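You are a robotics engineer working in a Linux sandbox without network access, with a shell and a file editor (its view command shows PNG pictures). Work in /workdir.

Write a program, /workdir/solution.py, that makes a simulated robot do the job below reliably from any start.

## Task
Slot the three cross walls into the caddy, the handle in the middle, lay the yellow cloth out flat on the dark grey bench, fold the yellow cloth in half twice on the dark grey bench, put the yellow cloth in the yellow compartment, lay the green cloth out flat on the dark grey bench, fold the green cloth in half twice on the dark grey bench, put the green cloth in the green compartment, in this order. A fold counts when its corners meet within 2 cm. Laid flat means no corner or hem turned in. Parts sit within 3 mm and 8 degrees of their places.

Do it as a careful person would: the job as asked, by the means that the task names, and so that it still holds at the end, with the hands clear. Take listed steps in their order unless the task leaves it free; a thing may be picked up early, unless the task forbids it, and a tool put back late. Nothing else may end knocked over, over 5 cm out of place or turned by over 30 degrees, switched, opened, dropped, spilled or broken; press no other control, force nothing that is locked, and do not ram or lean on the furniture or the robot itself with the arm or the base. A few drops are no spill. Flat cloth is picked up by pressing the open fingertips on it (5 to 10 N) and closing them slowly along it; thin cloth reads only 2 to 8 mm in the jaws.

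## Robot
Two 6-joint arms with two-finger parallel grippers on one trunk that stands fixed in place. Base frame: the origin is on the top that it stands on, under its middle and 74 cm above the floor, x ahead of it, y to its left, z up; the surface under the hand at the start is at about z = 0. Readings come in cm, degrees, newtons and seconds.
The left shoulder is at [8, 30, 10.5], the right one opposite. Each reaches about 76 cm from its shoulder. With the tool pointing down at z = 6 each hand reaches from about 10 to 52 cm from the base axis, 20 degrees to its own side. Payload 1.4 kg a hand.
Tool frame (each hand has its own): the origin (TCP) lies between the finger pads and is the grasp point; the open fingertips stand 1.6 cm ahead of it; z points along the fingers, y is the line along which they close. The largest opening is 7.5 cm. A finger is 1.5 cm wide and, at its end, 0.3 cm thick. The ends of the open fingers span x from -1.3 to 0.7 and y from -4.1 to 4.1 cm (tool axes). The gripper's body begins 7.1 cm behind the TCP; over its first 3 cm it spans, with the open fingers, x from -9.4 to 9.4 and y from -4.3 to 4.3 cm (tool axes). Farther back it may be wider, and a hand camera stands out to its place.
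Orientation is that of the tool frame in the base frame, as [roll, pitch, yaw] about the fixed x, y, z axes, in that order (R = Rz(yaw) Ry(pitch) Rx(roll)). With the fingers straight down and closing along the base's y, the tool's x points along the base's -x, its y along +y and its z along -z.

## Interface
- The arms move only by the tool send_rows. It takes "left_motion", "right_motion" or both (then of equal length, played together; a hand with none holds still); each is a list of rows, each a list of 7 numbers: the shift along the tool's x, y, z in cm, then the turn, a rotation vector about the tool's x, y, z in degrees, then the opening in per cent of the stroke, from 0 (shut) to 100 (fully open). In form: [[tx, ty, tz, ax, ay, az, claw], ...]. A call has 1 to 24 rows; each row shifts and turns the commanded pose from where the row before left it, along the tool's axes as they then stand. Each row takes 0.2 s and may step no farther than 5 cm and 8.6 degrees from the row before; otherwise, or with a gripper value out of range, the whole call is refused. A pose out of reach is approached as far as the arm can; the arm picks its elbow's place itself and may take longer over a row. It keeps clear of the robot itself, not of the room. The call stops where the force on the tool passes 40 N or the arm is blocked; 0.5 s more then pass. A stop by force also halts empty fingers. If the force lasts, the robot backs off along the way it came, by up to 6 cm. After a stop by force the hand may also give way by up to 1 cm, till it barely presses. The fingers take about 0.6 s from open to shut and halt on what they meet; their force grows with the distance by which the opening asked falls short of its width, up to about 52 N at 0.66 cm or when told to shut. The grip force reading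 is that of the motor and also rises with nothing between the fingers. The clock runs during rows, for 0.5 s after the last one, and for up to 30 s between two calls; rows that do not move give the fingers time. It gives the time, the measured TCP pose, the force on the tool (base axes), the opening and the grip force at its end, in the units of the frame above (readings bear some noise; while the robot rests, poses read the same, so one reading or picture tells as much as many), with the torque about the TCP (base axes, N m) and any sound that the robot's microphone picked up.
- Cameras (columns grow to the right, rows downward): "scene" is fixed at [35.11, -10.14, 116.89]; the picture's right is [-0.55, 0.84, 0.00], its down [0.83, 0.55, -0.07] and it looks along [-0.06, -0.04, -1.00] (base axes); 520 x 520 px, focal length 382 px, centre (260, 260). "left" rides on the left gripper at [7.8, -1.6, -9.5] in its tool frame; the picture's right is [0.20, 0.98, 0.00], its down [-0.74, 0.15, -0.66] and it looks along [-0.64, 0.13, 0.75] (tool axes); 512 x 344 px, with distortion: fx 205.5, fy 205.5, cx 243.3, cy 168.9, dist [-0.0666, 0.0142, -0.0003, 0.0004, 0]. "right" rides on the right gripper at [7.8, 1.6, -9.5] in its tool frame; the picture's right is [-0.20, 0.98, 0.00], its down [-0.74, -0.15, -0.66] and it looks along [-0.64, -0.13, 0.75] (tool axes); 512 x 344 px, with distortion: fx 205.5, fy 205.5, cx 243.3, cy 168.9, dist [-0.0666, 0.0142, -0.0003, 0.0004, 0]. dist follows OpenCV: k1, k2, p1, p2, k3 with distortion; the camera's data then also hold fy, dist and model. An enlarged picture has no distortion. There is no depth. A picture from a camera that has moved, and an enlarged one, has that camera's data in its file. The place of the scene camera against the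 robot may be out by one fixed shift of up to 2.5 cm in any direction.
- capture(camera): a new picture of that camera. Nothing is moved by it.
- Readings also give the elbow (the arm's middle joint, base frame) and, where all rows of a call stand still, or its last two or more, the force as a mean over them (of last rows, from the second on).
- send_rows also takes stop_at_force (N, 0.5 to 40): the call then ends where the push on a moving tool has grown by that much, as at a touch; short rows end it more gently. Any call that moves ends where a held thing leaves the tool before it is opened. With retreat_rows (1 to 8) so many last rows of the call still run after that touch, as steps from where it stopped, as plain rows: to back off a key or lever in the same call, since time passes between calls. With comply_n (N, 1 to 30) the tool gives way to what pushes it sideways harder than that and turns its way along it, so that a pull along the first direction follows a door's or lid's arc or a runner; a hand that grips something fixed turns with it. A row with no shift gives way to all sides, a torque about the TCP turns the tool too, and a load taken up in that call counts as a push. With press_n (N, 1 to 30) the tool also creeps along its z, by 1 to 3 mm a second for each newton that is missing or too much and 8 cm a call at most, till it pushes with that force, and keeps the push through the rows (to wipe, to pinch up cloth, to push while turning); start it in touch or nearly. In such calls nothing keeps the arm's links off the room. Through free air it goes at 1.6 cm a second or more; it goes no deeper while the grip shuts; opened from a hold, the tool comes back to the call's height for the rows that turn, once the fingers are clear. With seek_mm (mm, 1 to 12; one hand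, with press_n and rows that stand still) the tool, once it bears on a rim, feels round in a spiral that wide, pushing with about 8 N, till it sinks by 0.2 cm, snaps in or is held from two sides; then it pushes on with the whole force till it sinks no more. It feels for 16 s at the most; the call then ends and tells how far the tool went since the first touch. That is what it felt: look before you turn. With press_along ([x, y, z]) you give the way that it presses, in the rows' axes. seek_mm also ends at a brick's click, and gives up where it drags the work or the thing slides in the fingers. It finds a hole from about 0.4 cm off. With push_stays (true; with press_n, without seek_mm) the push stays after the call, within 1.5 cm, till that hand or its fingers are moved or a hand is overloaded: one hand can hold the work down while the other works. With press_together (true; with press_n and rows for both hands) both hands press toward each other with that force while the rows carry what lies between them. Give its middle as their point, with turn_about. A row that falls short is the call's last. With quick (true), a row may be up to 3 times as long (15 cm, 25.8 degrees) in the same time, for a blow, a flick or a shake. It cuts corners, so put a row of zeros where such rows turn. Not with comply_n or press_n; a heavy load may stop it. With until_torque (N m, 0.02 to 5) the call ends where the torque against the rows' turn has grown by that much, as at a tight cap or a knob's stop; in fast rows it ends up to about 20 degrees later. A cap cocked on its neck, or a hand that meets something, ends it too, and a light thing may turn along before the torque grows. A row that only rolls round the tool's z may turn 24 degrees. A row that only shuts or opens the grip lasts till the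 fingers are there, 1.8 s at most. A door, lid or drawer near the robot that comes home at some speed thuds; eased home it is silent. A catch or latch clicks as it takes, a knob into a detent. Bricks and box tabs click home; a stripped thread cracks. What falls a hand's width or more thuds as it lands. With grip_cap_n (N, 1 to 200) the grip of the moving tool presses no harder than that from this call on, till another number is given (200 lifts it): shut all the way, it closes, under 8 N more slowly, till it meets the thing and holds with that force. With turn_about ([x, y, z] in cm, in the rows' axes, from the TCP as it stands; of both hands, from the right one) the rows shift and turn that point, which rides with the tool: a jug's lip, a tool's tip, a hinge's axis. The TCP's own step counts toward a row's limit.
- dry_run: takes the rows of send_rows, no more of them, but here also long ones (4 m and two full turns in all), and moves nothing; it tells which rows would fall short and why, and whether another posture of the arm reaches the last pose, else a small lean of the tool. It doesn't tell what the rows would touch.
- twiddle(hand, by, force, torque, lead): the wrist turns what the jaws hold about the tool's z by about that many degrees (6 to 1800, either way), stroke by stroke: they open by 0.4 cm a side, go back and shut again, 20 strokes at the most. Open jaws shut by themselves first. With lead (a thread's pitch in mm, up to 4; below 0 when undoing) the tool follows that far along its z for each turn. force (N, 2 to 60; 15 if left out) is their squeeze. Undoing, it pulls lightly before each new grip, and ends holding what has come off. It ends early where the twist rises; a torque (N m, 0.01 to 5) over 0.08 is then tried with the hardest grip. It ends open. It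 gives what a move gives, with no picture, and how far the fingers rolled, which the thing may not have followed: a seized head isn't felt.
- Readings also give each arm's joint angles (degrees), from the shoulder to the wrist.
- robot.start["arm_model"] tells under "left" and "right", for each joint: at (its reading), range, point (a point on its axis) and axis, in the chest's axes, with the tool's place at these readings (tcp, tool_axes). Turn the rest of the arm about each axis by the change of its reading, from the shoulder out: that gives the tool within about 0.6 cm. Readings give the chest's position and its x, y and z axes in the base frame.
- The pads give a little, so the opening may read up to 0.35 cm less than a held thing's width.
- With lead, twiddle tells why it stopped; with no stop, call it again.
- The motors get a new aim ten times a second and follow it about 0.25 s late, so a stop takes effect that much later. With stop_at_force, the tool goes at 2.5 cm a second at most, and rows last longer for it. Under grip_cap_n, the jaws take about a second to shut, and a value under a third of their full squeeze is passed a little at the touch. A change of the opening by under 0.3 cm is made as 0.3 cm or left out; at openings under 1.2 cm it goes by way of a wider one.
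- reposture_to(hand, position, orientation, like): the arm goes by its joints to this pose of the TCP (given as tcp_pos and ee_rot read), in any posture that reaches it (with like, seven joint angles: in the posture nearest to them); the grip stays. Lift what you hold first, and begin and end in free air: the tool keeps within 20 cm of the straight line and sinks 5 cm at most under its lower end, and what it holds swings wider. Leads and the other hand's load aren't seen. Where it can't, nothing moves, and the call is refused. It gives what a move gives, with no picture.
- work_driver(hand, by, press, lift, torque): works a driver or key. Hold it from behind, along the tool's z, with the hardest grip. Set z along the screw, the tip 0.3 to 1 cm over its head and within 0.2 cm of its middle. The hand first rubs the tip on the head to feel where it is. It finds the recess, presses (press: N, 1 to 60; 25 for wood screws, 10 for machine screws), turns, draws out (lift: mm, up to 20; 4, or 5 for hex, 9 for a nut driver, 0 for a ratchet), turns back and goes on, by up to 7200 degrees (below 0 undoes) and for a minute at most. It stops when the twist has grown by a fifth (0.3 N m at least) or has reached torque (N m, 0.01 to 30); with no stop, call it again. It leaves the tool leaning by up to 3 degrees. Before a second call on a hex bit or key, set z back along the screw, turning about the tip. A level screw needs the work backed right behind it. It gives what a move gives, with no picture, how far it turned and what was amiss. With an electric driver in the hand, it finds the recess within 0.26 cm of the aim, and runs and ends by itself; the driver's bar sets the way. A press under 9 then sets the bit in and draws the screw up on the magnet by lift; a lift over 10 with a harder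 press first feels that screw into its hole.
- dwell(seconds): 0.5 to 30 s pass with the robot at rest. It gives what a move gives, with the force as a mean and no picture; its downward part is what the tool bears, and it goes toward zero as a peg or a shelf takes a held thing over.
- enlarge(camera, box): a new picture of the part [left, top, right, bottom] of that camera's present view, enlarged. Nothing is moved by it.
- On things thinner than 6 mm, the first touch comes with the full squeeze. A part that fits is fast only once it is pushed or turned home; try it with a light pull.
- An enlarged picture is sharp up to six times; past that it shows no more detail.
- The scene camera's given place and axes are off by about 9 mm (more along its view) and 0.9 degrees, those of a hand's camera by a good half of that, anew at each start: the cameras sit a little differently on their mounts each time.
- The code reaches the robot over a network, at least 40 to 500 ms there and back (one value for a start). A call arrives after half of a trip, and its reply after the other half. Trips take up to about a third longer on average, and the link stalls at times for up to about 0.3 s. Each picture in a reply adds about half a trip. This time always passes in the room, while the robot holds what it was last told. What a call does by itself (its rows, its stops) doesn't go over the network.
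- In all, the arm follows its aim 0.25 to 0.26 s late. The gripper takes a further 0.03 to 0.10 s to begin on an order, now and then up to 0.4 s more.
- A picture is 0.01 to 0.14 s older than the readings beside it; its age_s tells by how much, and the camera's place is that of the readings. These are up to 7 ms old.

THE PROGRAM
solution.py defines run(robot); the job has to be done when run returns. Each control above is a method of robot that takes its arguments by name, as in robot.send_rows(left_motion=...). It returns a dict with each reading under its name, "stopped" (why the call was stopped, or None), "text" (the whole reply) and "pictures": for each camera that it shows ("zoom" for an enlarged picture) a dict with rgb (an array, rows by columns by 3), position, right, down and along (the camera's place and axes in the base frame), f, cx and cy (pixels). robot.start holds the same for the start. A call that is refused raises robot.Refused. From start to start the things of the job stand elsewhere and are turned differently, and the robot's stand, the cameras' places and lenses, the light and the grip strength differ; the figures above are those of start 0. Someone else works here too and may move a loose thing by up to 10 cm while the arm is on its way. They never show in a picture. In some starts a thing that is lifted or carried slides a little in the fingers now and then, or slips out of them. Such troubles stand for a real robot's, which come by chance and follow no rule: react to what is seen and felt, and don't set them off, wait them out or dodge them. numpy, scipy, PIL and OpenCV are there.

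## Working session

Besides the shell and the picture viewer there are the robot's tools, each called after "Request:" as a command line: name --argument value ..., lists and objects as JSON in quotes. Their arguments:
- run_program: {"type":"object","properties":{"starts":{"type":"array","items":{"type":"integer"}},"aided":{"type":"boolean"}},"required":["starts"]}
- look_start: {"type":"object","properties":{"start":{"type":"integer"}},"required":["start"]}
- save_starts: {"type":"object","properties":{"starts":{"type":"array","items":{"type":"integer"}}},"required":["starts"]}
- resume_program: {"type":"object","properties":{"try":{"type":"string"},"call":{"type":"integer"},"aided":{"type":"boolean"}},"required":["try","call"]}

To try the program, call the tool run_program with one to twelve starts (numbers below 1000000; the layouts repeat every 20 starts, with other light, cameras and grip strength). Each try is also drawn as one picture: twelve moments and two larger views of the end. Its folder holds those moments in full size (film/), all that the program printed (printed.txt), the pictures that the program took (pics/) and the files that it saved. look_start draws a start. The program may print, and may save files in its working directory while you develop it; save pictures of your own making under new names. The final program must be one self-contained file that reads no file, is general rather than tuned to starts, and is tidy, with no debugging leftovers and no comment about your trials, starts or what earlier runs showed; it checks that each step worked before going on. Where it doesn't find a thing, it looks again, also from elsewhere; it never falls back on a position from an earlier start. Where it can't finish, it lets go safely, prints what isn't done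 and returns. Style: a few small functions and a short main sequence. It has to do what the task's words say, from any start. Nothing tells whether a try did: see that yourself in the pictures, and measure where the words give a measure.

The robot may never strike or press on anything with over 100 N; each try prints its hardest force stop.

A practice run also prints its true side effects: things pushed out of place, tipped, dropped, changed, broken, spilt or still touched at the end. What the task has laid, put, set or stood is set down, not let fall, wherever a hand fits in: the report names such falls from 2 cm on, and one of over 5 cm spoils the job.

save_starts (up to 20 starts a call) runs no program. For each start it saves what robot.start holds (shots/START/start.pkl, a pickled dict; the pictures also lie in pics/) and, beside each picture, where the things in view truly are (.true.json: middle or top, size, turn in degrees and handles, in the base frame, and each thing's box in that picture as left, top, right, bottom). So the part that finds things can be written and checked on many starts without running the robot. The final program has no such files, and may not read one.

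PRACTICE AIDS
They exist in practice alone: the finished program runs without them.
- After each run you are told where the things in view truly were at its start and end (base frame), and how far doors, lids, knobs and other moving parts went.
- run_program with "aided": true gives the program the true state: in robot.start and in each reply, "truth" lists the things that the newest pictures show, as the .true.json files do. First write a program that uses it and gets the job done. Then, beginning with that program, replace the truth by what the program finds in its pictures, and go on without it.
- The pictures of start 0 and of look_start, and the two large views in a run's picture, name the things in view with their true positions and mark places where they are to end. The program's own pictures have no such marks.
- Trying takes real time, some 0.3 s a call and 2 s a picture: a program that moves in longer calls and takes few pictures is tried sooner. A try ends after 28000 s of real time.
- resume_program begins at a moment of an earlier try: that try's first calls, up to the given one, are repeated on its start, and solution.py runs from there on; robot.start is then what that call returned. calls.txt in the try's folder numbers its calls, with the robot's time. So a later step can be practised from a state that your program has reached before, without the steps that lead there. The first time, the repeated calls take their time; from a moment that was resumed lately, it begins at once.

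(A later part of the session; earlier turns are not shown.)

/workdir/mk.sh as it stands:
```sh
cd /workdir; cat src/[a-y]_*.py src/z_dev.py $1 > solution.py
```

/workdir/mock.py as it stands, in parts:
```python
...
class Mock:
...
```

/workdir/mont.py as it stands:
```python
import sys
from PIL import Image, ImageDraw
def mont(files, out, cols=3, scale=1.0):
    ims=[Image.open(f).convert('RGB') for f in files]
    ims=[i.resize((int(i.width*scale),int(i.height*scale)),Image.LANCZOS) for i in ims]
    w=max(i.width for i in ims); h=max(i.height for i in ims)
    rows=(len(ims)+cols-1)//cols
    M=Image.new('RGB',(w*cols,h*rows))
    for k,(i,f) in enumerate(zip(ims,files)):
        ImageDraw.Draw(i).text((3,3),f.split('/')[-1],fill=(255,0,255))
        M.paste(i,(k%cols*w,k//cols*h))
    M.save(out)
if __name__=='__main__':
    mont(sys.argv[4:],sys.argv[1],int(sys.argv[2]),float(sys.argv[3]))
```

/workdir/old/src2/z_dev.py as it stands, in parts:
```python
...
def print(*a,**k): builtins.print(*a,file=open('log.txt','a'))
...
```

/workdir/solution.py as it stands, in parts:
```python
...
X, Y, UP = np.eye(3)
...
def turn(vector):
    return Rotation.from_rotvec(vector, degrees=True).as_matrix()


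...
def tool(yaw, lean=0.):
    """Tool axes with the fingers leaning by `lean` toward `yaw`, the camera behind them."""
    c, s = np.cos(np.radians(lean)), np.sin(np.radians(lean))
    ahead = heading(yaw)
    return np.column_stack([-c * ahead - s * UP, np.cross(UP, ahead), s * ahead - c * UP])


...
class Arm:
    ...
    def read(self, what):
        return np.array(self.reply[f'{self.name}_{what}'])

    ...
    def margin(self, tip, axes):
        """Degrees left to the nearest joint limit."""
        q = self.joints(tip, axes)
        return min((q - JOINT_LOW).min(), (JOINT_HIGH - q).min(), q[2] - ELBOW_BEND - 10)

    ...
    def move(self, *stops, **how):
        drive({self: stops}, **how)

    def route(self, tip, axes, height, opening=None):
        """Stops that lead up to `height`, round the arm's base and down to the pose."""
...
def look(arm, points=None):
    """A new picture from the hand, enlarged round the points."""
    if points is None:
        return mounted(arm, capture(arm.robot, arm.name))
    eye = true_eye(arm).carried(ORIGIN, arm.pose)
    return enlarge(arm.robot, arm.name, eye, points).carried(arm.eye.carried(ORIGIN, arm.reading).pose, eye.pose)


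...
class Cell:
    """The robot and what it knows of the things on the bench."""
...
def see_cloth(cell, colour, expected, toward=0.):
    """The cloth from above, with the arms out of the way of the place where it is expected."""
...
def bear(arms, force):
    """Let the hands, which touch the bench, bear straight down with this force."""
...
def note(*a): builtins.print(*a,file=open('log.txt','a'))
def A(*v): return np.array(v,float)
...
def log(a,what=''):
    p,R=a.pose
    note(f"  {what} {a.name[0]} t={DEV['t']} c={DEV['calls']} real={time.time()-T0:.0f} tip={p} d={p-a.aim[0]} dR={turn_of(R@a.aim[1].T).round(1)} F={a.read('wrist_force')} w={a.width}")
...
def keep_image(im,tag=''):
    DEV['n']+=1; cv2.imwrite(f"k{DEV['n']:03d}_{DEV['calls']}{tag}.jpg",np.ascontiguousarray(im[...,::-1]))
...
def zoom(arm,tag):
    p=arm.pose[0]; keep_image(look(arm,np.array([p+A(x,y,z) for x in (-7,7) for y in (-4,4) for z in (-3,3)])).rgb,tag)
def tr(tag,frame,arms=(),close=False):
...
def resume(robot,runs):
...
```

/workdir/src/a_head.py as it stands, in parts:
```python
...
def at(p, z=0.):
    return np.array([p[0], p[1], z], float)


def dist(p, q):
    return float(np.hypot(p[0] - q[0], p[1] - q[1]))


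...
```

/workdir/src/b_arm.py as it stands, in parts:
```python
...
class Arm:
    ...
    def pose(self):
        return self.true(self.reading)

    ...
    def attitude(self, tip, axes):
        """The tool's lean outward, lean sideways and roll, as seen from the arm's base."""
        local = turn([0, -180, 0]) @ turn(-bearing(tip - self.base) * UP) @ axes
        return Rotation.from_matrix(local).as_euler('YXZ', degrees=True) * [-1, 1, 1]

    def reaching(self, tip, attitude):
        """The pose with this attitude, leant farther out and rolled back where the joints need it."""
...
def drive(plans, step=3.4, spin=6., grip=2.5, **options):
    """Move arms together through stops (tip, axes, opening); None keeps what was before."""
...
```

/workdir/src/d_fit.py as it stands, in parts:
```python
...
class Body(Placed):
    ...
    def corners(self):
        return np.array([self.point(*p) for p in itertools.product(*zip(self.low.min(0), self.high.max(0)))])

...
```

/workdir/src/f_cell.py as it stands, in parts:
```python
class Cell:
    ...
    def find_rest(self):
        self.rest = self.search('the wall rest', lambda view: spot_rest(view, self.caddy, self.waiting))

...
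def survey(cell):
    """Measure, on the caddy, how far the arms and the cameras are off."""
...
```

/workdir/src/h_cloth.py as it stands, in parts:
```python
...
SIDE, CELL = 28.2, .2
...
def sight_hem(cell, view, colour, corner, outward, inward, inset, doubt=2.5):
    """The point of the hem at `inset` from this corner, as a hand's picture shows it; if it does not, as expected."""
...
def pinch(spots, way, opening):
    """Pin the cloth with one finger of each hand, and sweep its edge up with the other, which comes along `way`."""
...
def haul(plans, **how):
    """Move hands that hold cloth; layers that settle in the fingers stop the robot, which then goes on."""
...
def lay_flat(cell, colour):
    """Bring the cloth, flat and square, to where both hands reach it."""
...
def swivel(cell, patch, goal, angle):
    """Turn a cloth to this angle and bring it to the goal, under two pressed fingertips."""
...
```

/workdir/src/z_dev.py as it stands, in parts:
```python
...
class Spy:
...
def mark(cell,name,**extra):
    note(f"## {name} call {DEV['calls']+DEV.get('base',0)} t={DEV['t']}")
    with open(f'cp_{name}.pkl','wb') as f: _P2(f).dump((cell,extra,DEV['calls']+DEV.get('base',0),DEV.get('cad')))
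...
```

```bash
cd /workdir && sed -n '/^def ridge/,/^def [a-qs-z]/p' runs/045_start9/solution.py | cut -c1-200 | head -70; sed -n '/^def run(robot)/,$p' runs/045_start9/solution.py; for r in 040 044 045; do echo == $r; grep -v "level\|touch" runs/${r}_start9/log.txt | cut -c1-230 | head -24; done
```

```text
def ridge1(cell,colour,patch,inset=7.,opening=5.5,last=0.,tilts=(50,30)):
    arm=cell.right; C=patch.corners; ang=patch.angle
    def spot(C):
        a,b=C[[1,2]].mean(0),C[[0,3]].mean(0); return a+inset*unit(b-a), bearing(C[0]+C[1]-C[2]-C[3])-90
    p,ang=spot(C); arm.move(*arm.route(p+9*UP,tool(ang),12,opening))
    p,ang=spot(sight_corners(arm,colour,C)); F=(p,ang); tr('before',(),F)
    press({arm:(p,tool(ang))}); shut([arm],last); tr('gathered',[arm],F)
    h=Hold({arm:(at(arm.pose[0]),tool(ang))},p,ang); bear([arm],0)
    h.move((p+2.5*UP,ang),step=1.5); h.move((p+6*UP,ang),step=1.5); tr('raised',[arm],F)
    end,a2=A(30,-30,0),-90; way=heading(a2-90); hang=(SIDE-opening)/2+.5
    stops = [(end - back * way + height * UP, a2, tilts[1] + (tilts[0] - tilts[1]) * back / 18) for back, height in ((18, hang + 2), (16.5, hang +.4), (9, hang - 2.5), (1.5, 2.4), (0, 1.2))]
    h.move((p+14*UP,ang),stops[0],step=1.5,spin=4); tr('hung',[arm],(stops[0][0],a2)); keep_image(look(cell.left).rgb,'L')
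    h.move(*stops[1:],step=1.2); tr('laid',[arm],(end,a2))
    back = np.sin(np.radians(tilts[1])) * way + np.cos(np.radians(tilts[1])) * UP
    h.move((end + 1.6 * UP, a2, tilts[1]), opening=2.2, grip=.8)
    h.move((end + 1.6 * UP + 3.5 * back, a2, tilts[1]), (end + 3.5 * back + 7 * UP, a2, tilts[1] / 2), step=1.2, spin=4)
    patch=see_cloth(cell,colour,end); tr('done',(),(end,a2)); return patch
def put_centre(cell,colour,patch,opening=5.5,yaw=0,last=0.,off=(0,0)):
def run(robot):
    cell,extra=restore(robot,'041_start9','turned'); colour=DEV['colour']='yellow'; DEV['v']=0
    try:
        p=carry2(cell,colour,extra['p'],tilt=12,leans=(25,31),extra=1.,high=1.5,last=.4); mark(cell,'twice',p=p)
        twist(cell,p,A(35,-19,0),90-p.angle)
        p=see_cloth(cell,colour,A(35,-19,0),90); mark(cell,'turned',p=p)
        put_drag(cell,colour,p,cell.right,tilt=10)
    except Exception: note(traceback.format_exc())
== 040
   corners right [array([-0.38, -0.14]), None, array([-0.36, -0.87]), array([-0.15, -0.13])]
   before   w [] d [ 0.2  0.7 27.8 27.8 28.  28. ] P [  6.9 -13.8   0.1] [ 6.8 14.2  0.2] [ 6.9 14.   0.1] [  6.2 -13.8   0.1]
   gathered w [0.28] d [ 0.3  2.1 19.5 19.7 20.9 21.2] P [10.7 -7.8  0.1] [ 7.4 11.4  0.2] [ 7.6 11.6  0.1] [ 9.3 -9.5  0.1]
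   raised   w [0.24] d [ 0.2  2.7 11.1 11.2 13.3 13.4] P [10.8 -3.6  0.1] [9.  7.5 0.2] [9.1 7.4 0.1] [ 9.4 -5.9  0.1]
   hung     w [0.24] d [1.  3.7 3.8 4.3 5.1 5.7] P [ 8.4 -2.8  4.4] [7.6 1.4 3.6] [4.6 0.3 1.7] [ 5.1 -0.4  1.3]
   laid     w [0.24] d [0.6 2.8 3.5 4.1 6.2 6.7] P [10.1  8.3  0.1] [ 8.6 10.7  0.1] [ 5.  12.5  0.1] [ 5.6 12.5  0.1]
  see yellow at [ 35.88 -31.29] -14.0 size [14.75 15.77] area 192 TRUE open 0.28 top 2.7 d [0.5 3.  3.5 3.9 6.2 6.5] corners [ 38.3 -40.1   0.1] [ 40.9 -38.7   0.1] [ 42.4 -35.1   0.2] [ 42.5 -35.6   0.1]
   done     w [] d [0.5 3.  3.5 3.9 6.2 6.5] P [10.1  8.3  0.1] [ 8.7 10.9  0.1] [ 5.1 12.4  0.2] [ 5.6 12.5  0.1]
## twice call 186 t=310.6
   gathered w [0.28] d [0.4 1.8 2.1 3.5 5.2 5.5] P [ 4.2 -7.4  0.1] [ 5.9 -4.4  0.6] [ 6.9 -3.   0.1] [ 7.1 -2.7  0.1]
   raised   w [0.28] d [ 1.9  5.8  9.7 11.4 12.1 13.3] P [ 1.3 -8.2  0.1] [ 6.4 -3.1 11.3] [ 5.9 -2.3  9.6] [ 4.3 -3.2  0.1]
   down     w [0.28] d [ 2.3  2.7 14.1 15.3 15.5 16.5] P [ -2.4 -14.5   0.1] [ 6.6 -3.7  0.9] [ 6.1 -1.5  0.6] [ -4.9 -13.8   1. ]
   opened   w [5.52] d [ 2.4  2.8 12.8 14.1 14.2 15.1] P [ -1.8 -14.6   0.1] [ 6.8 -5.1  0.7] [ 6.1 -2.8  0.6] [ -4.4 -13.6   0.6]
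   END      w [] d [ 2.9  2.9 12.1 13.5 14.2 15.1] P [ -1.7 -14.6   0.1] [ 6.6 -5.8  0.6] [ 6.3 -2.9  0.6] [ -4.4 -13.6   0.6]
== 044
   corners left [array([ 0.08, -0.18]), None, array([0.21, 0.01]), array([-0.05, -0.45])]
   corners right [array([-0.3 , -0.51]), array([-1.25,  0.73]), None, array([-0.19, -0.27])]
   before   w [] d [ 0.2  0.8 27.9 28.  28.1 28.2] P [-14.2  -6.9   0.2] [14.  -6.6  0.2] [13.8 -6.6  0.1] [-14.1  -6.1   0.1]
   STOP 18 stopped in row 12 (left hand): the held thing left the tool; the commanded pose is now the measured one
Traceback (most recent call last):
  File "solution.py", line 1459, in run
    p=carry2(cell,colour,extra['p'],tilt=12,leans=(25,31),extra=1.,high=1.5,last=.4); mark(cell,'twice',p=p)
  File "solution.py", line 1416, in carry2
    way=heading(ang-90); press(S); sweep(cell.arms,way,last,share); tr('gathered',cell.arms[1:],F); mid=at(sum(a.pose[0] for a in cell.arms)/2); note('   mid',(mid-F[0])@turn(F[1]*UP),[a.width for a in cell.arms])
                                   ~~~~~^^^^^^^^^^^^^^^^^^^^^^^^^^
  File "solution.py", line 1369, in sweep
    send(rows)
    ~~~~^^^^^^
  File "solution.py", line 272, in send
    raise (Slipped if 'left the tool' in why else Stopped)(why)
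<run_path>.Slipped: stopped in row 12 (left hand): the held thing left the tool; the commanded pose is now the measured one

== 045
   corners left [array([ 0.05, -0.16]), None, array([0.25, 0.05]), array([-0.05, -0.43])]
   corners right [array([-0.3 , -0.51]), array([-1.23,  0.65]), None, array([-0.19, -0.27])]
   before   w [] d [ 0.2  0.8 27.9 28.  28.1 28.2] P [-14.2  -6.9   0.2] [14.  -6.6  0.2] [13.8 -6.6  0.1] [-14.1  -6.1   0.1]
   gathered w [0.4] d [ 0.3  0.9 24.  24.1 24.1 24.2] P [-13.   -7.7   0.2] [11.1 -6.1  0.3] [11.  -6.4  0.3] [-13.1  -6.8   0.1]
   mid [10.85  0.35  0.  ] [0.52, 0.4]
   top      w [0.4] d [ 0.9 12.5 16.8 16.9 21.  21.4] P [-13.4  -7.8   0.1] [ 0.5 -5.6  9.4] [5.4 2.4 1.1] [-13.4  -6.9   0.1]
   down     w [0.4] d [ 0.9  3.5  4.  10.  13.4 13.9] P [-13.3  -7.9   0.1] [-10.5  -5.3   1.4] [-1.8 -0.3  1.9] [-13.3  -7.    0.1]
   opened   w [4.48] d [ 1.   2.3  3.1 12.4 12.7 12.9] P [-13.3  -7.9   0.1] [-14.5  -5.3   1.2] [-2.5 -1.   1.5] [-13.3  -6.9   0.1]
  see yellow at [ 26.26 -16.07] 4.9 size [14.77 15.64] area 201 TRUE open 0.28 top 3.2 d [ 1.   2.3  3.1 12.4 12.7 12.9] corners [ 20.8 -24.4   0.1] [ 19.4 -21.8   1.2] [ 31.2 -17.    1.5] [ 20.7 -23.4   0.1]
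   done     w [] d [ 1.   2.3  3.1 12.4 12.7 12.9] P [-13.3  -7.9   0.1] [-14.5  -5.3   1.2] [-2.5 -1.   1.5] [-13.3  -6.9   0.1]
## twice call 197 t=335.6
  on r t=345.0 c=36 real=143 tip=[ 26.2  -16.11   0.3 ] d=[-0.05 -0.03  0.1 ] dR=[0.3 0.2 0.4] F=[-0.1 -0.1  8. ] w=7.48
  turned r t=352.4 c=38 real=170 tip=[ 34.08 -19.15   0.33] d=[-0.92 -0.15  0.13] dR=[-0.2  1.9 -1. ] F=[-4.4 -1.6  6.2] w=7.44
  see yellow at [ 34.56 -18.76] 82.6 size [14.81 15.42] area 201 TRUE open 0.29 top 2.9 d [ 0.9  2.3  3.1 12.8 13.  13.3] corners [ 41.5 -25.9   0.1] [ 38.7 -26.6   1.1] [ 35.5 -14.    1.3] [ 40.6 -25.7   0.1]
## turned call 208 t=362.8
   before   w [] d [ 0.9  2.3  3.1 12.8 13.  13.3] P [-6.2 -7.8  0.1] [-7.2 -5.1  1.1] [ 4.8 -0.3  1.3] [-6.1 -6.9  0.1]
   STOP 54 stopped in row 10 (right hand): the held thing left the tool; the commanded pose is now the measured one
   gathered w [1.2] d [ 1.   2.3  3.  12.5 12.7 13.1] P [-6.5 -7.5  0.2] [-7.5 -4.8  1.1] [4.3 0.  0.2] [-6.3 -6.6  0.1]
   raised   w [0.36] d [ 0.8  2.1  2.6  8.4  9.8 10.5] P [-20.5  -8.9   0.2] [-21.8  -6.8   1.1] [-20.    0.8   4.1] [-20.5  -8.1   0.1]
   over     w [0.36] d [0.9 1.5 2.3 3.1 3.3 3.8] P [-14.2  -8.3   0.1] [-14.9  -6.2   0.6] [-11.3  -7.3   1.4] [-14.1  -7.4   0.1]
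   laid     w [0.36] d [0.8 1.5 2.1 2.9 3.  3.7] P [-7.3 -8.5  0.7] [-7.6 -6.6  1.5] [-4.3 -8.   0.7] [-7.2 -7.7  0.6]
   END      w [] d [0.8 1.6 2.2 2.9 3.  3.6] P [-7.2 -8.5  0.7] [-7.4 -6.5  1.6] [-4.2 -8.   0.7] [-7.1 -7.7  0.6]
```

```bash
cd /workdir && grep "^##" runs/058_start24/log.txt runs/058_start25/log.txt runs/058_start22/log.txt | grep -E "once|twice|flat" | cut -c6-; cat > e27.py <<'E'
def smooth(arm,tip,yaw,way,length=7.,tilt=1.5,force=8):
    axes=turn(-tilt*np.cross(UP,way))@tool(yaw,5)
    arm.move(*arm.route(tip+2.5*UP,axes,5,0)); arm.move((tip+.4*UP,),step=.6); bear([arm],force); log(arm,'on')
    arm.move((tip+.4*UP+length/2*way,None,length),(),grip=.5); log(arm,'stroked'); note('   moment',arm.read('moment'))
    zoom(arm,'st')
    bear([arm],0); arm.move((arm.aim[0]+5*UP,),step=1.5)
def run(robot):
    cell,ex,run_,name=resume(robot,['058']); colour=DEV['colour']; DEV['stage']='fix'; arm=cell.right
    try:
        p=see_cloth(cell,colour,ex['p'].origin); F=(p.origin,p.angle); way=-p.axes[:,0]; inward=p.axes[:,1]
        corner=p.origin+p.axes@A(-p.size[0]/2,-p.size[1]/2,0); yaw=p.angle+90
        def see(tag):
            arm.move(*arm.route(corner+5*inward-4*way+6*UP,tool(yaw,5),6,7.5)); keep_image(look(arm,np.array([corner-4*way+A(x,y,0) for x in (-8,8) for y in (-2,4)])).rgb,'z'); tr(tag,F)
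        see('before')
        smooth(arm,corner+1.5*inward-7.5*way,yaw,way); see('s1')
        smooth(arm,corner+5*inward-7.5*way,yaw,way); see('s2')
        for y in (5,9):
            pt=corner+y*inward-(p.size[0]-1.3)*way
            arm.move(*arm.route(pt+4*UP,tool(p.angle,5),6,7.5)); arm.move((pt+.5*UP,),step=.6); bear([arm],12); bear([arm],0); arm.move((pt+5*UP,),step=1.5)
        see('creased')
        smooth(arm,corner+1.5*inward-7.5*way,yaw,way,tilt=0); see('s3')
        see_cloth(cell,colour,p.origin)
    except Exception: note(traceback.format_exc())
E
bash mk.sh e27.py; python3 -c "
import ast;ast.parse(open('solution.py').read())"; python3 - <<'E'
import numpy as np
g={}; exec(open('/workdir/solution.py').read(),g)
way=np.array([-1.,0,0]); R=g['turn'](-1.5*np.cross(g['UP'],way)); print(R@way)
E
```

```text
058_start24/log.txt:## yellowflat call 130 t=229.7
058_start24/log.txt:## yellowonce call 174 t=281.3
058_start24/log.txt:## yellowtwice call 231 t=370.5
058_start24/log.txt:## greenflat call 286 t=484.5
058_start24/log.txt:## greenonce call 332 t=539.4
058_start24/log.txt:## greentwice call 381 t=622.3
058_start25/log.txt:## yellowflat call 136 t=232.1
058_start25/log.txt:## yellowonce call 183 t=288.4
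058_start25/log.txt:## yellowtwice call 246 t=383.5
058_start25/log.txt:## greenflat call 299 t=500.8
058_start25/log.txt:## greenonce call 345 t=555.2
058_start25/log.txt:## greentwice call 406 t=653.3
058_start22/log.txt:## yellowflat call 136 t=273.8
058_start22/log.txt:## yellowonce call 182 t=340.2
058_start22/log.txt:## yellowtwice call 247 t=453.2
058_start22/log.txt:## greenflat call 303 t=586.6
058_start22/log.txt:## greenonce call 350 t=653.6
058_start22/log.txt:## greentwice call 414 t=760.7
[-1.    0.    0.03]
```

Request:
resume_program --try "058_start24" --call 231 --aided true

```text
start 24: the program ran to its end; ended at 451 s after 47 calls; force stops 0; side effects: none; picture: runs/059_start24/film.png
truly, at the start (base frame, cm): end wall middle [25.0, -26.5, 2.3], turned -143.0 degrees; handle wall middle [23.1, -24.0, 3.6], turned -143.0 degrees; end wall middle [21.2, -21.4, 2.3], turned -143.0 degrees; yellow cloth middle [36.0, -59.9, 0.1], its own corners [[51.4, -73.6, 0.1], [49.8, -45.5, 0.1], [21.4, -46.7, 0.1], [23.1, -74.8, 0.3]], 100% lying open; dark grey bench top [13.5, -29.0, 0.0], turned 90.0 degrees; yellow compartment top [35.4, 5.5, 0.5], turned 90.0 degrees; green cloth middle [8.8, -65.7, 0.1], its own corners [[23.9, -79.7, 0.1], [22.9, -51.7, 0.2], [-5.5, -52.2, 0.1], [-4.4, -80.3, 0.1]], 100% lying open; green compartment top [16.6, 5.5, 0.5], turned 90.0 degrees; wall rest middle [23.1, -24.0, 0.8], turned 127.0 degrees; cloth caddy middle [26.0, 5.5, 2.0], turned 90.0 degrees
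truly, at the end (base frame, cm): end wall middle [44.8, 5.5, 2.3], turned -90.0 degrees; handle wall middle [26.0, 5.6, 3.6], turned -90.0 degrees; end wall middle [7.2, 5.6, 2.3], turned -90.0 degrees; yellow cloth middle [13.8, -17.6, 0.5], its own corners [[4.6, -19.4, 1.2], [5.0, -20.3, 0.2], [4.5, -20.2, 0.1], [7.5, -23.1, 0.6]], 30% lying open; dark grey bench top [13.5, -29.0, 0.0], turned 90.0 degrees; yellow compartment top [35.4, 5.5, 0.5], turned 90.0 degrees; green cloth middle [8.8, -65.7, 0.0], its own corners [[23.9, -79.7, 0.1], [22.8, -51.6, 0.1], [-5.5, -52.2, 0.1], [-4.4, -80.3, 0.1]], 100% lying open; green compartment top [16.6, 5.5, 0.5], turned 90.0 degrees; cloth caddy middle [26.0, 5.5, 2.0], turned 90.0 degrees; wall rest middle [-10.0, -40.3, 0.8], turned 30.0 degrees; wipes carton middle [-13.0, 24.0, 5.5], turned 86.0 degrees
```

```bash
cd /workdir; d=$(ls -d runs/059*); cut -c1-200 $d/log.txt; python3 mont.py v/m.png 4 0.75 $d/k*z.jpg $d/k*st.jpg
```

```text
resumed 058_start24 yellowtwice 370.6 0.10000000000002274
  see yellow at [ 23.74 -18.82] -7.9 size [14.97 15.35] area 201 TRUE open 0.29 top 3.4 d [0.7 1.3 1.5 2.7 2.9 3.6] corners [ 16.7 -23.9   1.4] [ 16.8 -24.3   0.2] [ 16.1 -24.4   0.1] [ 19.4 -24.1   1
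   before   w [3.   7.49] d [0.7 1.3 1.5 2.7 2.9 3.6] P [-6.3 -6.   1.4] [-6.2 -6.4  0.2] [-6.8 -6.6  0.1] [-3.6 -5.8  1.5]
  on r t=385.3 c=8 real=390 tip=[ 22.77 -24.91   0.22] d=[-0.13  0.03 -0.18] dR=[ 0.6 -0.1  0.2] F=[-0.1  2.  12.2] w=0.0
  stroked r t=389.0 c=9 real=400 tip=[ 19.87 -24.57   0.26] d=[ 0.43 -0.11 -0.14] dR=[ 0.6 -1.2 -0.3] F=[3.7 0.3 4.9] w=7.02
   moment [0.02 0.05 0.05]
   s1       w [3.   7.49] d [0.5 1.6 1.7 3.6 4.  5. ] P [-9.  -5.5  1.1] [-7.9 -6.4  0.2] [-8.3 -6.6  0.1] [-4.6 -7.8  0.7]
  on r t=398.8 c=17 real=416 tip=[ 23.18 -21.5    0.34] d=[-0.2  -0.03 -0.06] dR=[0.5 0.2 0.4] F=[-0.4  1.6  9.9] w=0.0
  stroked r t=402.4 c=18 real=426 tip=[ 20.61 -21.1    0.44] d=[ 0.69 -0.11  0.04] dR=[ 0.3 -1.9 -0.1] F=[4.5 0.5 7.3] w=7.02
   moment [0.07 0.19 0.04]
   s2       w [3.   7.49] d [0.5 1.4 1.4 3.7 4.1 4.7] P [-12.3  -6.    1.1] [-11.5  -6.7   0.2] [-11.9  -6.9   0.1] [-8.1 -8.3  0.7]
   creased  w [3.   7.49] d [0.5 1.4 1.4 3.7 4.1 4.7] P [-12.3  -6.    1.1] [-11.5  -6.7   0.2] [-11.9  -6.9   0.1] [-8.1 -8.3  0.7]
  on r t=435.0 c=38 real=453 tip=[ 22.74 -25.1    0.32] d=[-0.16 -0.16 -0.08] dR=[0.4 0.1 0.3] F=[ 0.1  1.2 10.5] w=0.0
  stroked r t=438.6 c=39 real=461 tip=[ 20.25 -24.61   0.49] d=[ 0.81 -0.15  0.09] dR=[ 0.2 -2.1  0. ] F=[ 4.2 -0.6  8.5] w=7.02
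   moment [0.02 0.14 0.04]
   s3       w [3.   7.49] d [0.5 1.4 1.4 3.8 4.2 4.7] P [-18.3  -3.2   1.2] [-17.8  -4.    0.2] [-18.3  -4.    0.1] [-14.9  -6.4   0.6]
  see yellow at [ 14.56 -17.75] -25.6 size [15.66 15.72] area 210 TRUE open 0.3 top 3.4 d [0.5 1.4 1.4 3.8 4.2 4.7] corners [  5.2 -19.4   1.2] [  5.6 -20.3   0.2] [  5.1 -20.2   0.1] [  8.1 -23.1   0
```

View /workdir/v/m.png

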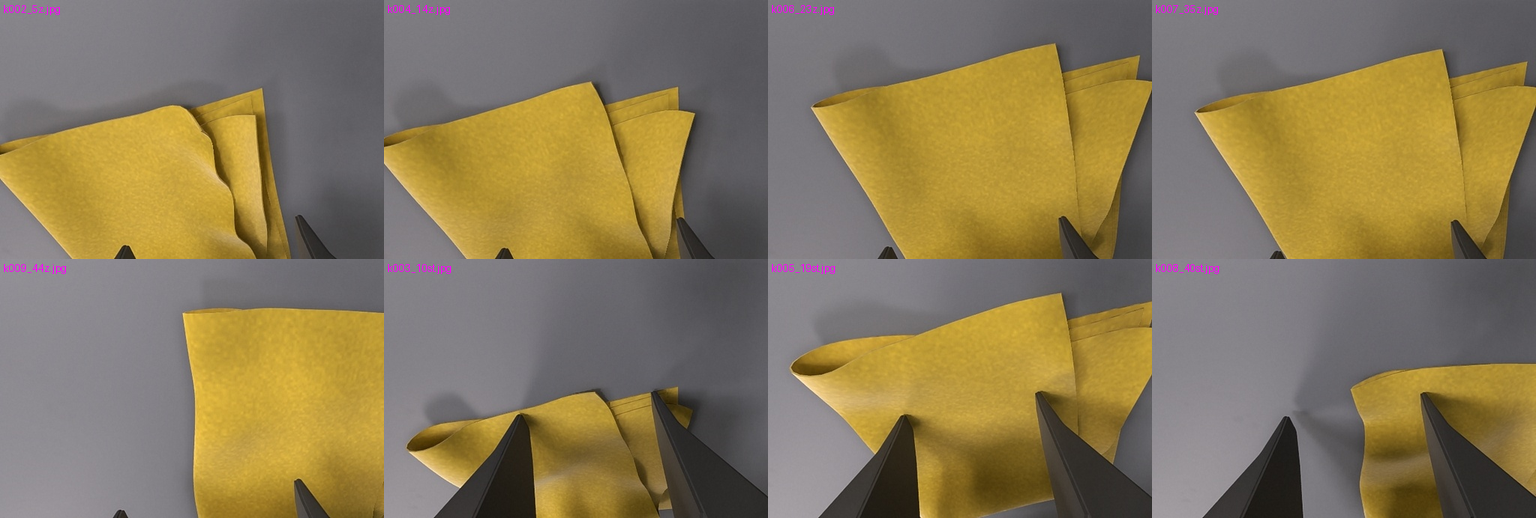

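```bash
cd /workdir && cat > t29.py <<'E'
from mock import Mock
import numpy as np
g={}; exec(open('/workdir/solution.py').read(),g)
globals().update({k:v for k,v in g.items() if not k.startswith('__')})
cell=Cell(Mock(0)); L,R=cell.arms
for name,arm,yaw,lean,ys in (('L F2',L,-90,31,(-16,-19,-22,-25)),('R F2',R,90,31,(-27,-30,-33,-36)),('L F1',L,-90,15,(-10,-12,-14)),('L F1',L,-90,25,(-10,-12,-14)),('R F1',R,90,5,(-36,-38,-40))):
  for z,tilt in ((0,0),(13,0),(1,20)):
    print(name,lean,'z',z,'tilt',tilt,[[int(arm.margin(A(x,y,z),turn(tilt*Y)@tool(yaw,lean))) for x in (18,21,24,28,32,36,39,42)] for y in ys])
print((turn(20*Y)@tool(0))[:,2])
E
python3 t29.py
```

```text
L F2 31 z 0 tilt 0 [[63, 61, 59, 55, 48, 37, 25, 6], [59, 57, 54, 47, 37, 22, 3, -10], [51, 47, 42, 33, 21, -10, -10, -10], [37, 33, 27, 14, -10, -10, -10, -10]]
L F2 31 z 13 tilt 0 [[35, 33, 30, 26, 13, -10, -10, -10], [31, 28, 24, 9, -10, -10, -10, -10], [18, 11, -10, -10, -10, -10, -10, -10], [-10, -10, -10, -10, -10, -10, -10, -10]]
L F2 31 z 1 tilt 20 [[52, 48, 43, 36, 20, -10, -10, -10], [49, 44, 37, 23, -10, -10, -10, -10], [39, 32, 22, -10, -10, -10, -10, -10], [23, 11, -10, -10, -10, -10, -10, -10]]
R F2 31 z 0 tilt 0 [[13, 16, 18, 20, 21, 22, 22, 23], [0, 4, 7, 11, 13, 15, 16, 17], [-11, -5, -1, 3, 6, 9, 11, 12], [-20, -14, -8, -3, 0, 3, 5, 7]]
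R F2 31 z 13 tilt 0 [[-7, -2, 0, 3, 5, 5, 4, 2], [-11, -7, -3, 0, 1, 1, 0, -1], [-14, -10, -6, -3, -1, -1, -2, -4], [-20, -14, -9, -6, -5, -5, -6, -8]]
R F2 31 z 1 tilt 20 [[16, 17, 17, 15, 13, 9, 5, 0], [10, 12, 13, 12, 10, 6, 2, -1], [2, 5, 7, 9, 7, 3, 0, -5], [-3, 0, 2, 5, 4, 0, -3, -8]]
L F1 15 z 0 tilt 0 [[43, 41, 39, 36, 31, 25, 14, -10], [40, 39, 36, 33, 28, 17, -10, -10], [38, 36, 33, 29, 22, -10, -10, -10]]
L F1 15 z 13 tilt 0 [[13, 12, 9, 3, -10, -10, -10, -10], [10, 8, 4, -10, -10, -10, -10, -10], [5, 1, -10, -10, -10, -10, -10, -10]]
L F1 15 z 1 tilt 20 [[30, 25, 21, 12, -5, -10, -10, -10], [27, 23, 17, 7, -10, -10, -10, -10], [24, 19, 13, -10, -10, -10, -10, -10]]
L F1 25 z 0 tilt 0 [[58, 56, 54, 51, 47, 42, 37, 25], [56, 55, 53, 49, 45, 39, 30, 14], [55, 53, 51, 47, 42, 33, 20, -10]]
L F1 25 z 13 tilt 0 [[29, 28, 26, 22, 17, 8, -10, -10], [28, 26, 24, 20, 13, -10, -10, -10], [26, 24, 21, 16, 0, -10, -10, -10]]
L F1 25 z 1 tilt 20 [[46, 42, 37, 31, 22, 8, -10, -10], [45, 40, 36, 29, 19, -10, -10, -10], [43, 38, 34, 26, 10, -10, -10, -10]]
R F1 5 z 0 tilt 0 [[12, 15, 17, 19, 20, 21, 22, 22], [4, 8, 11, 14, 16, 18, 19, 19], [-3, 2, 6, 9, 12, 14, 15, 16]]
R F1 5 z 13 tilt 0 [[-3, 0, 2, 5, 6, 6, 4, 2], [-3, 0, 2, 5, 6, 5, 4, 2], [-3, 0, 2, 4, 5, 5, 3, 1]]
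R F1 5 z 1 tilt 20 [[17, 18, 18, 16, 13, 9, 6, 1], [13, 15, 16, 16, 13, 9, 5, 0], [7, 10, 12, 14, 13, 9, 5, 0]]
[-0.34  0.   -0.94]
```

```bash
cd /workdir && cat > x_ridge.py <<'E'
def ridge(cell,colour,patch,stances,end_x,opening=5.5,tilt=10,low=.8):
    arms,way=list(stances),patch.axes[:,0]
    inward={a:-a.side*patch.axes[:,1] for a in arms}
    far,near=dict(zip(cell.arms,patch.corners[[0,3]])),dict(zip(cell.arms,patch.corners[[1,2]]))
    ax=lambda a,k,t=0: turn(t*np.cross(UP,way))@tool(patch.angle+stances[a][1],stances[a][k])
    mids={a:(far[a]+near[a])/2+stances[a][0]*inward[a] for a in arms}
    drive({a:a.route(*a.reaching(mids[a]-2*inward[a]+9*UP,a.attitude(mids[a],ax(a,3))),10,opening) for a in arms})
    F=DEV['F']=(patch.origin,patch.angle)
    for a in arms:
        v=look(a); c=[sight_hem(cell,v,colour,p[a],s*way,inward[a],.3) for p,s in ((far,1),(near,-1))]
        new=(c[0]+c[1])/2+(stances[a][0]-.3)*inward[a]; note('   mid',(new-mids[a])@patch.axes,dist(*c)); mids[a]=new
    tr('before',F)
    drive({a:[(mids[a]+3*UP,ax(a,2))] for a in arms})
    held=pinch({a:(mids[a]+stances[a][2]/90*UP,ax(a,2)) for a in arms},0*way,opening)
    tr('pinched',F,arms); note('      tips',*[(a.pose[0]-patch.origin)@patch.axes for a in arms])
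    run=end_x-patch.origin[0]; hang=(SIDE-opening)/2
    def stops(*steps): return {a:[a.reaching(p:=held[a][0]+x*way+z*UP,a.attitude(p,ax(a,k,t))) for x,z,k,t in steps] for a in arms}
    haul(stops((0,4,2,0),(0,8,3,0),(-2,hang+1.5,3,0),(run-15,hang+1.5,3,0)),step=1.4)
    tr('hung',F,arms)
    haul(stops((run-13,hang,3,0),(run-7,hang-3,3,tilt/2),(run-2,3,2,tilt),(run,low,2,tilt)),step=1.2)
    tr('down',F,arms)
    drive({a:[(a.aim[0]+.8*way+.4*UP,None,3)] for a in arms},grip=.8)
    drive({a:[a.reaching(p:=a.aim[0]+6*UP-inward[a],a.attitude(p,ax(a,3)))] for a in arms},step=1.5); tr('opened',F,arms)
    drive({a:[a.reaching(p:=a.aim[0]+4*UP-3*inward[a],a.attitude(p,ax(a,3)))] for a in arms})
    patch=see_cloth(cell,colour,patch.origin); tr('done',F); return patch
def ridge_once(cell,colour,patch,**k):
    return ridge(cell,colour,patch,{cell.left:(2,-90,12,20),cell.right:(2,-90,5,5)},34,**k)
def ridge_twice(cell,colour,patch,**k):
    place=at([31 if cell.caddy.origin[0]<28.5 else 25,cell.caddy.origin[1]-24])
    for _ in range(3):
        swivel(cell,patch,place,90*(patch.size[1]>patch.size[0]))
        patch=see_cloth(cell,colour,place)
        if abs(patch.angle)<6 and dist(patch.origin,place)<1.5: break
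    return ridge(cell,colour,patch,{cell.left:(2,-90,25,27),cell.right:(1.6,90,36,36)},36 if cell.caddy.origin[0]<28.5 else 37,**k)
E
cat x_ridge.py > e28.py; cat >> e28.py <<'E'
def run(robot):
    cell,ex,run_,name=resume(robot,['058']); colour=DEV['colour']
    try:
        DEV['stage']='once'; p=ridge_once(cell,colour,ex['p']); mark(cell,colour+'once',p=p)
        DEV['stage']='twice'; p=ridge_twice(cell,colour,p); mark(cell,colour+'twice',p=p)
    except Exception: note(traceback.format_exc())
E
cat x_ridge.py > e29.py; cat >> e29.py <<'E'
def run(robot):
    cell=DEV['cell']=Cell(Spy(robot))
    try:
        survey(cell); cell.find_rest(); colour=DEV['colour']='yellow'
        DEV['stage']='flat'; p=lay_flat(cell,colour)
        DEV['stage']='once'; p=ridge_once(cell,colour,p); mark(cell,colour+'once',p=p)
        DEV['stage']='twice'; p=ridge_twice(cell,colour,p); mark(cell,colour+'twice',p=p)
    except Exception: note(traceback.format_exc())
E
bash mk.sh e29.py; python3 mockc.py 900 4 0; ANG=5 python3 mockc.py 900 4 0
```

```text
4 ## yellowonce call 39 t=61.2
  File "<string>", line 1513, in run
  File "<string>", line 1506, in ridge_twice
  File "<string>", line 1490, in ridge
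  File "<string>", line 1489, in stops
  File "<string>", line 218, in reaching
Trouble: the right hand cannot reach [ 19.2 -26.5  13.2]

0 ## yellowonce call 39 t=61.2
  File "<string>", line 1513, in run
  File "<string>", line 1506, in ridge_twice
  File "<string>", line 1490, in ridge
  File "<string>", line 1489, in stops
  File "<string>", line 218, in reaching
Trouble: the right hand cannot reach [ 21.1 -25.1  13.2]

4 ## yellowonce call 39 t=60.2
  File "<string>", line 1513, in run
  File "<string>", line 1506, in ridge_twice
  File "<string>", line 1490, in ridge
  File "<string>", line 1489, in stops
  File "<string>", line 218, in reaching
Trouble: the right hand cannot reach [ 20.2 -27.3  13.2]

0 ## yellowonce call 39 t=60.2
  File "<string>", line 1513, in run
  File "<string>", line 1506, in ridge_twice
  File "<string>", line 1490, in ridge
  File "<string>", line 1489, in stops
  File "<string>", line 218, in reaching
Trouble: the right hand cannot reach [ 21.9 -25.3  13.2]
```

```bash
cd /workdir && cat > t29.py <<'E'
from mock import Mock
import numpy as np
g={}; exec(open('/workdir/solution.py').read(),g)
globals().update({k:v for k,v in g.items() if not k.startswith('__')})
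cell=Cell(Mock(0)); L,R=cell.arms
xs=(18,21,24,28,32,36,39,42,45); print(xs)
for arm,yaw,leans,y in ((L,-90,(25,32,40),-13.3),(R,90,(22,29,36),-24),(L,-90,(12,20,30),-10.5),(R,-90,(5,),-35),(R,90,(5,),-35)):
 for lean in leans:
  print(arm.name,yaw,lean,*[f"z{z} t{tilt} {[int(arm.margin(A(x,y,z),turn(tilt*Y)@tool(yaw,lean))) for x in xs]}".replace(',','') for z,tilt in ((13,0),(13,-12),(1,0),(1,-20))])
E
python3 t29.py
```

```text
(18, 21, 24, 28, 32, 36, 39, 42, 45)
left -90 25 z13 t0 [27 25 22 18 8 -10 -10 -10 -10] z13 t-12 [32 32 31 29 26 18 -2 -10 -10] z1 t0 [53 52 49 46 41 34 21 -6 -10] z1 t-20 [62 63 63 62 61 58 52 44 35]
left -90 32 z13 t0 [39 37 35 31 26 14 -10 -10 -10] z13 t-12 [44 44 43 41 38 34 26 10 -10] z1 t0 [65 63 61 57 53 47 37 25 1] z1 t-20 [63 65 67 71 72 67 62 55 46]
left -90 40 z13 t0 [52 50 48 45 41 35 23 2 -10] z13 t-12 [57 56 55 54 51 48 42 32 18] z1 t0 [60 64 68 67 65 59 51 41 28] z1 t-20 [54 55 58 62 67 73 71 64 57]
right 90 22 z13 t0 [2 5 7 9 9 9 7 5 2] z13 t-12 [9 12 15 19 21 23 23 22 20] z1 t0 [24 28 33 37 35 34 34 32 29] z1 t-20 [13 15 17 22 29 35 34 34 33]
right 90 29 z13 t0 [0 3 6 8 9 8 7 5 2] z13 t-12 [6 10 14 18 21 22 22 22 20] z1 t0 [23 27 31 31 30 30 30 29 29] z1 t-20 [13 14 17 22 28 30 30 30 29]
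right 90 36 z13 t0 [-3 0 3 6 7 7 6 4 1] z13 t-12 [0 6 11 16 19 21 21 20 19] z1 t0 [21 22 23 24 24 25 25 25 25] z1 t-20 [13 14 17 22 24 24 25 25 25]
left -90 12 z13 t0 [7 5 1 -11 -10 -10 -10 -10 -10] z13 t-12 [14 13 12 10 4 -10 -10 -10 -10] z1 t0 [35 34 32 28 23 15 -10 -10 -10] z1 t-20 [44 45 45 45 44 42 40 31 19]
left -90 20 z13 t0 [21 19 17 13 5 -10 -10 -10 -10] z13 t-12 [27 27 26 24 22 16 2 -10 -10] z1 t0 [48 46 44 41 37 31 23 0 -10] z1 t-20 [57 58 58 58 57 55 53 46 37]
left -90 30 z13 t0 [37 35 33 30 25 19 3 -10 -10] z13 t-12 [42 42 42 40 38 34 31 21 -3] z1 t0 [63 62 60 56 52 47 42 32 16] z1 t-20 [59 60 62 66 71 69 67 60 52]
right -90 5 z13 t0 [2 4 6 8 8 7 6 3 0] z13 t-12 [7 11 14 17 20 21 21 20 18] z1 t0 [27 31 35 36 36 34 33 30 27] z1 t-20 [17 18 21 26 32 39 43 41 40]
right 90 5 z13 t0 [-3 0 3 5 6 6 5 3 0] z13 t-12 [1 6 10 15 18 19 20 19 18] z1 t0 [17 19 20 22 23 23 24 24 24] z1 t-20 [7 14 17 20 21 22 23 23 24]
```

```bash
cd /workdir && python3 - <<'E'
s=open('x_ridge.py').read()
s=s.replace("arms,way=list(stances),patch.axes[:,0]","arms,way=list(stances),-patch.axes[:,0]").replace("((far,1),(near,-1))","((far,-1),(near,1))").replace("run=end_x-patch.origin[0]","run=patch.origin[0]-end_x")
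s=s.replace("haul(stops((0,4,2,0),(0,8,3,0),(-2,hang+1.5,3,0),(run-15,hang+1.5,3,0)),step=1.4)","haul(stops((0,4,2,0),(0,8,3,4),(0,hang+1.5,3,10),(run-15,hang+1.5,3,12)),step=1.4)")
s=s.replace("(run-13,hang,3,0),(run-7,hang-3,3,tilt/2)","(run-13,hang,3,12),(run-7,hang-3,3,tilt)").replace("tilt=10","tilt=20")
s=s.replace("(2,-90,12,20),cell.right:(2,-90,5,5)},34","(2,-90,12,25),cell.right:(2,-90,5,5)},22").replace("(2,-90,25,27),cell.right:(1.6,90,36,36)},36 if cell.caddy.origin[0]<28.5 else 37","(1.6,-90,25,32),cell.right:(2,90,36,31)},22")
open('x_ridge.py','w').write(s)
for n in (28,29):
    t=open(f'e{n}.py').read(); open(f'e{n}.py','w').write(s+t[t.index('def run(robot)'):])
E
bash mk.sh e29.py; python3 mockc.py 600 4 0; ANG=5 python3 mockc.py 600 4 0;  ANG=-5 python3 mockc.py 600 4 0; bash mk.sh e28.py; python3 - <<'E'
import numpy as np
g={}; exec(open('/workdir/solution.py').read(),g)
way=np.array([-1.,0,0]); print((g['turn'](20*np.cross(g['UP'],way))@g['tool'](-90))[:,2])
E
```

```text
4 ## yellowonce call 39 t=61.0
  File "<string>", line 1513, in run
  File "<string>", line 1506, in ridge_twice
  File "<string>", line 1496, in ridge
  File "<string>", line 218, in reaching
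Trouble: the right hand cannot reach [ 19.5 -30.1  11.6]

0 ## yellowonce call 39 t=61.0
  File "<string>", line 1513, in run
  File "<string>", line 1506, in ridge_twice
  File "<string>", line 1496, in ridge
  File "<string>", line 218, in reaching
Trouble: the right hand cannot reach [ 19.4 -28.7  11.6]

4 ## yellowonce call 39 t=60.0
  File "<string>", line 1513, in run
  File "<string>", line 1506, in ridge_twice
  File "<string>", line 1496, in ridge
  File "<string>", line 218, in reaching
Trouble: the right hand cannot reach [ 20.6 -30.9  11.6]

0 ## yellowonce call 39 t=60.0
  File "<string>", line 1513, in run
  File "<string>", line 1506, in ridge_twice
  File "<string>", line 1496, in ridge
  File "<string>", line 218, in reaching
Trouble: the right hand cannot reach [ 20.6 -29.   11.6]

4   File "<string>", line 1511, in run
  File "<string>", line 1237, in lay_flat
Trouble: the yellow cloth could not be laid flat

0   File "<string>", line 1511, in run
  File "<string>", line 1237, in lay_flat
Trouble: the yellow cloth could not be laid flat

[ 0.34  0.   -0.94]
```

```bash
cd /workdir && python3 - <<'E'
s=open('x_ridge.py').read()
s=s.replace("p:=a.aim[0]+4*UP-3*inward[a]","p:=a.aim[0]+3*UP-3*inward[a]-8*way")
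open('x_ridge.py','w').write(s)
for n in (28,29):
    t=open(f'e{n}.py').read(); open(f'e{n}.py','w').write(s+t[t.index('def run(robot)'):])
E
bash mk.sh e29.py; python3 mockc.py 600 4 0; ANG=3 python3 mockc.py 600 4 0;  bash mk.sh e28.py
```

```text
4 ## yellowonce call 39 t=61.2
## yellowtwice call 83 t=145.2

0 ## yellowonce call 39 t=61.2
## yellowtwice call 83 t=145.8

4 ## yellowonce call 39 t=61.2
## yellowtwice call 83 t=145.8

0 ## yellowonce call 39 t=60.8
## yellowtwice call 83 t=146.2
```

Request:
resume_program --try "058_start24" --call 130 --aided true

```text
start 24: the program ran to its end; ended at 379 s after 94 calls; force stops 0; side effects: none; picture: runs/060_start24/film.png
truly, at the start (base frame, cm): end wall middle [25.0, -26.5, 2.3], turned -143.0 degrees; handle wall middle [23.1, -24.0, 3.6], turned -143.0 degrees; end wall middle [21.2, -21.4, 2.3], turned -143.0 degrees; yellow cloth middle [36.0, -59.9, 0.1], its own corners [[51.4, -73.6, 0.1], [49.8, -45.5, 0.1], [21.4, -46.7, 0.1], [23.1, -74.8, 0.3]], 100% lying open; dark grey bench top [13.5, -29.0, 0.0], turned 90.0 degrees; yellow compartment top [35.4, 5.5, 0.5], turned 90.0 degrees; green cloth middle [8.8, -65.7, 0.1], its own corners [[23.9, -79.7, 0.1], [22.9, -51.7, 0.2], [-5.5, -52.2, 0.1], [-4.4, -80.3, 0.1]], 100% lying open; green compartment top [16.6, 5.5, 0.5], turned 90.0 degrees; wall rest middle [23.1, -24.0, 0.8], turned 127.0 degrees; cloth caddy middle [26.0, 5.5, 2.0], turned 90.0 degrees
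truly, at the end (base frame, cm): end wall middle [44.8, 5.5, 2.3], turned -90.0 degrees; handle wall middle [26.0, 5.6, 3.6], turned -90.0 degrees; end wall middle [7.2, 5.6, 2.3], turned -90.0 degrees; yellow cloth middle [26.4, -23.1, 1.1], its own corners [[33.5, -12.1, 0.1], [28.7, -19.3, 0.1], [25.3, -26.3, 0.1], [35.6, -25.1, 0.1]], 34% lying open; dark grey bench top [13.5, -29.0, 0.0], turned 90.0 degrees; yellow compartment top [35.4, 5.5, 0.5], turned 90.0 degrees; green cloth middle [8.8, -65.7, 0.0], its own corners [[23.9, -79.7, 0.1], [22.8, -51.6, 0.1], [-5.5, -52.2, 0.1], [-4.4, -80.3, 0.1]], 100% lying open; green compartment top [16.6, 5.5, 0.5], turned 90.0 degrees; cloth caddy middle [26.0, 5.5, 2.0], turned 90.0 degrees; wall rest middle [-10.0, -40.3, 0.8], turned 30.0 degrees; wipes carton middle [-13.0, 24.0, 5.5], turned 86.0 degrees
```

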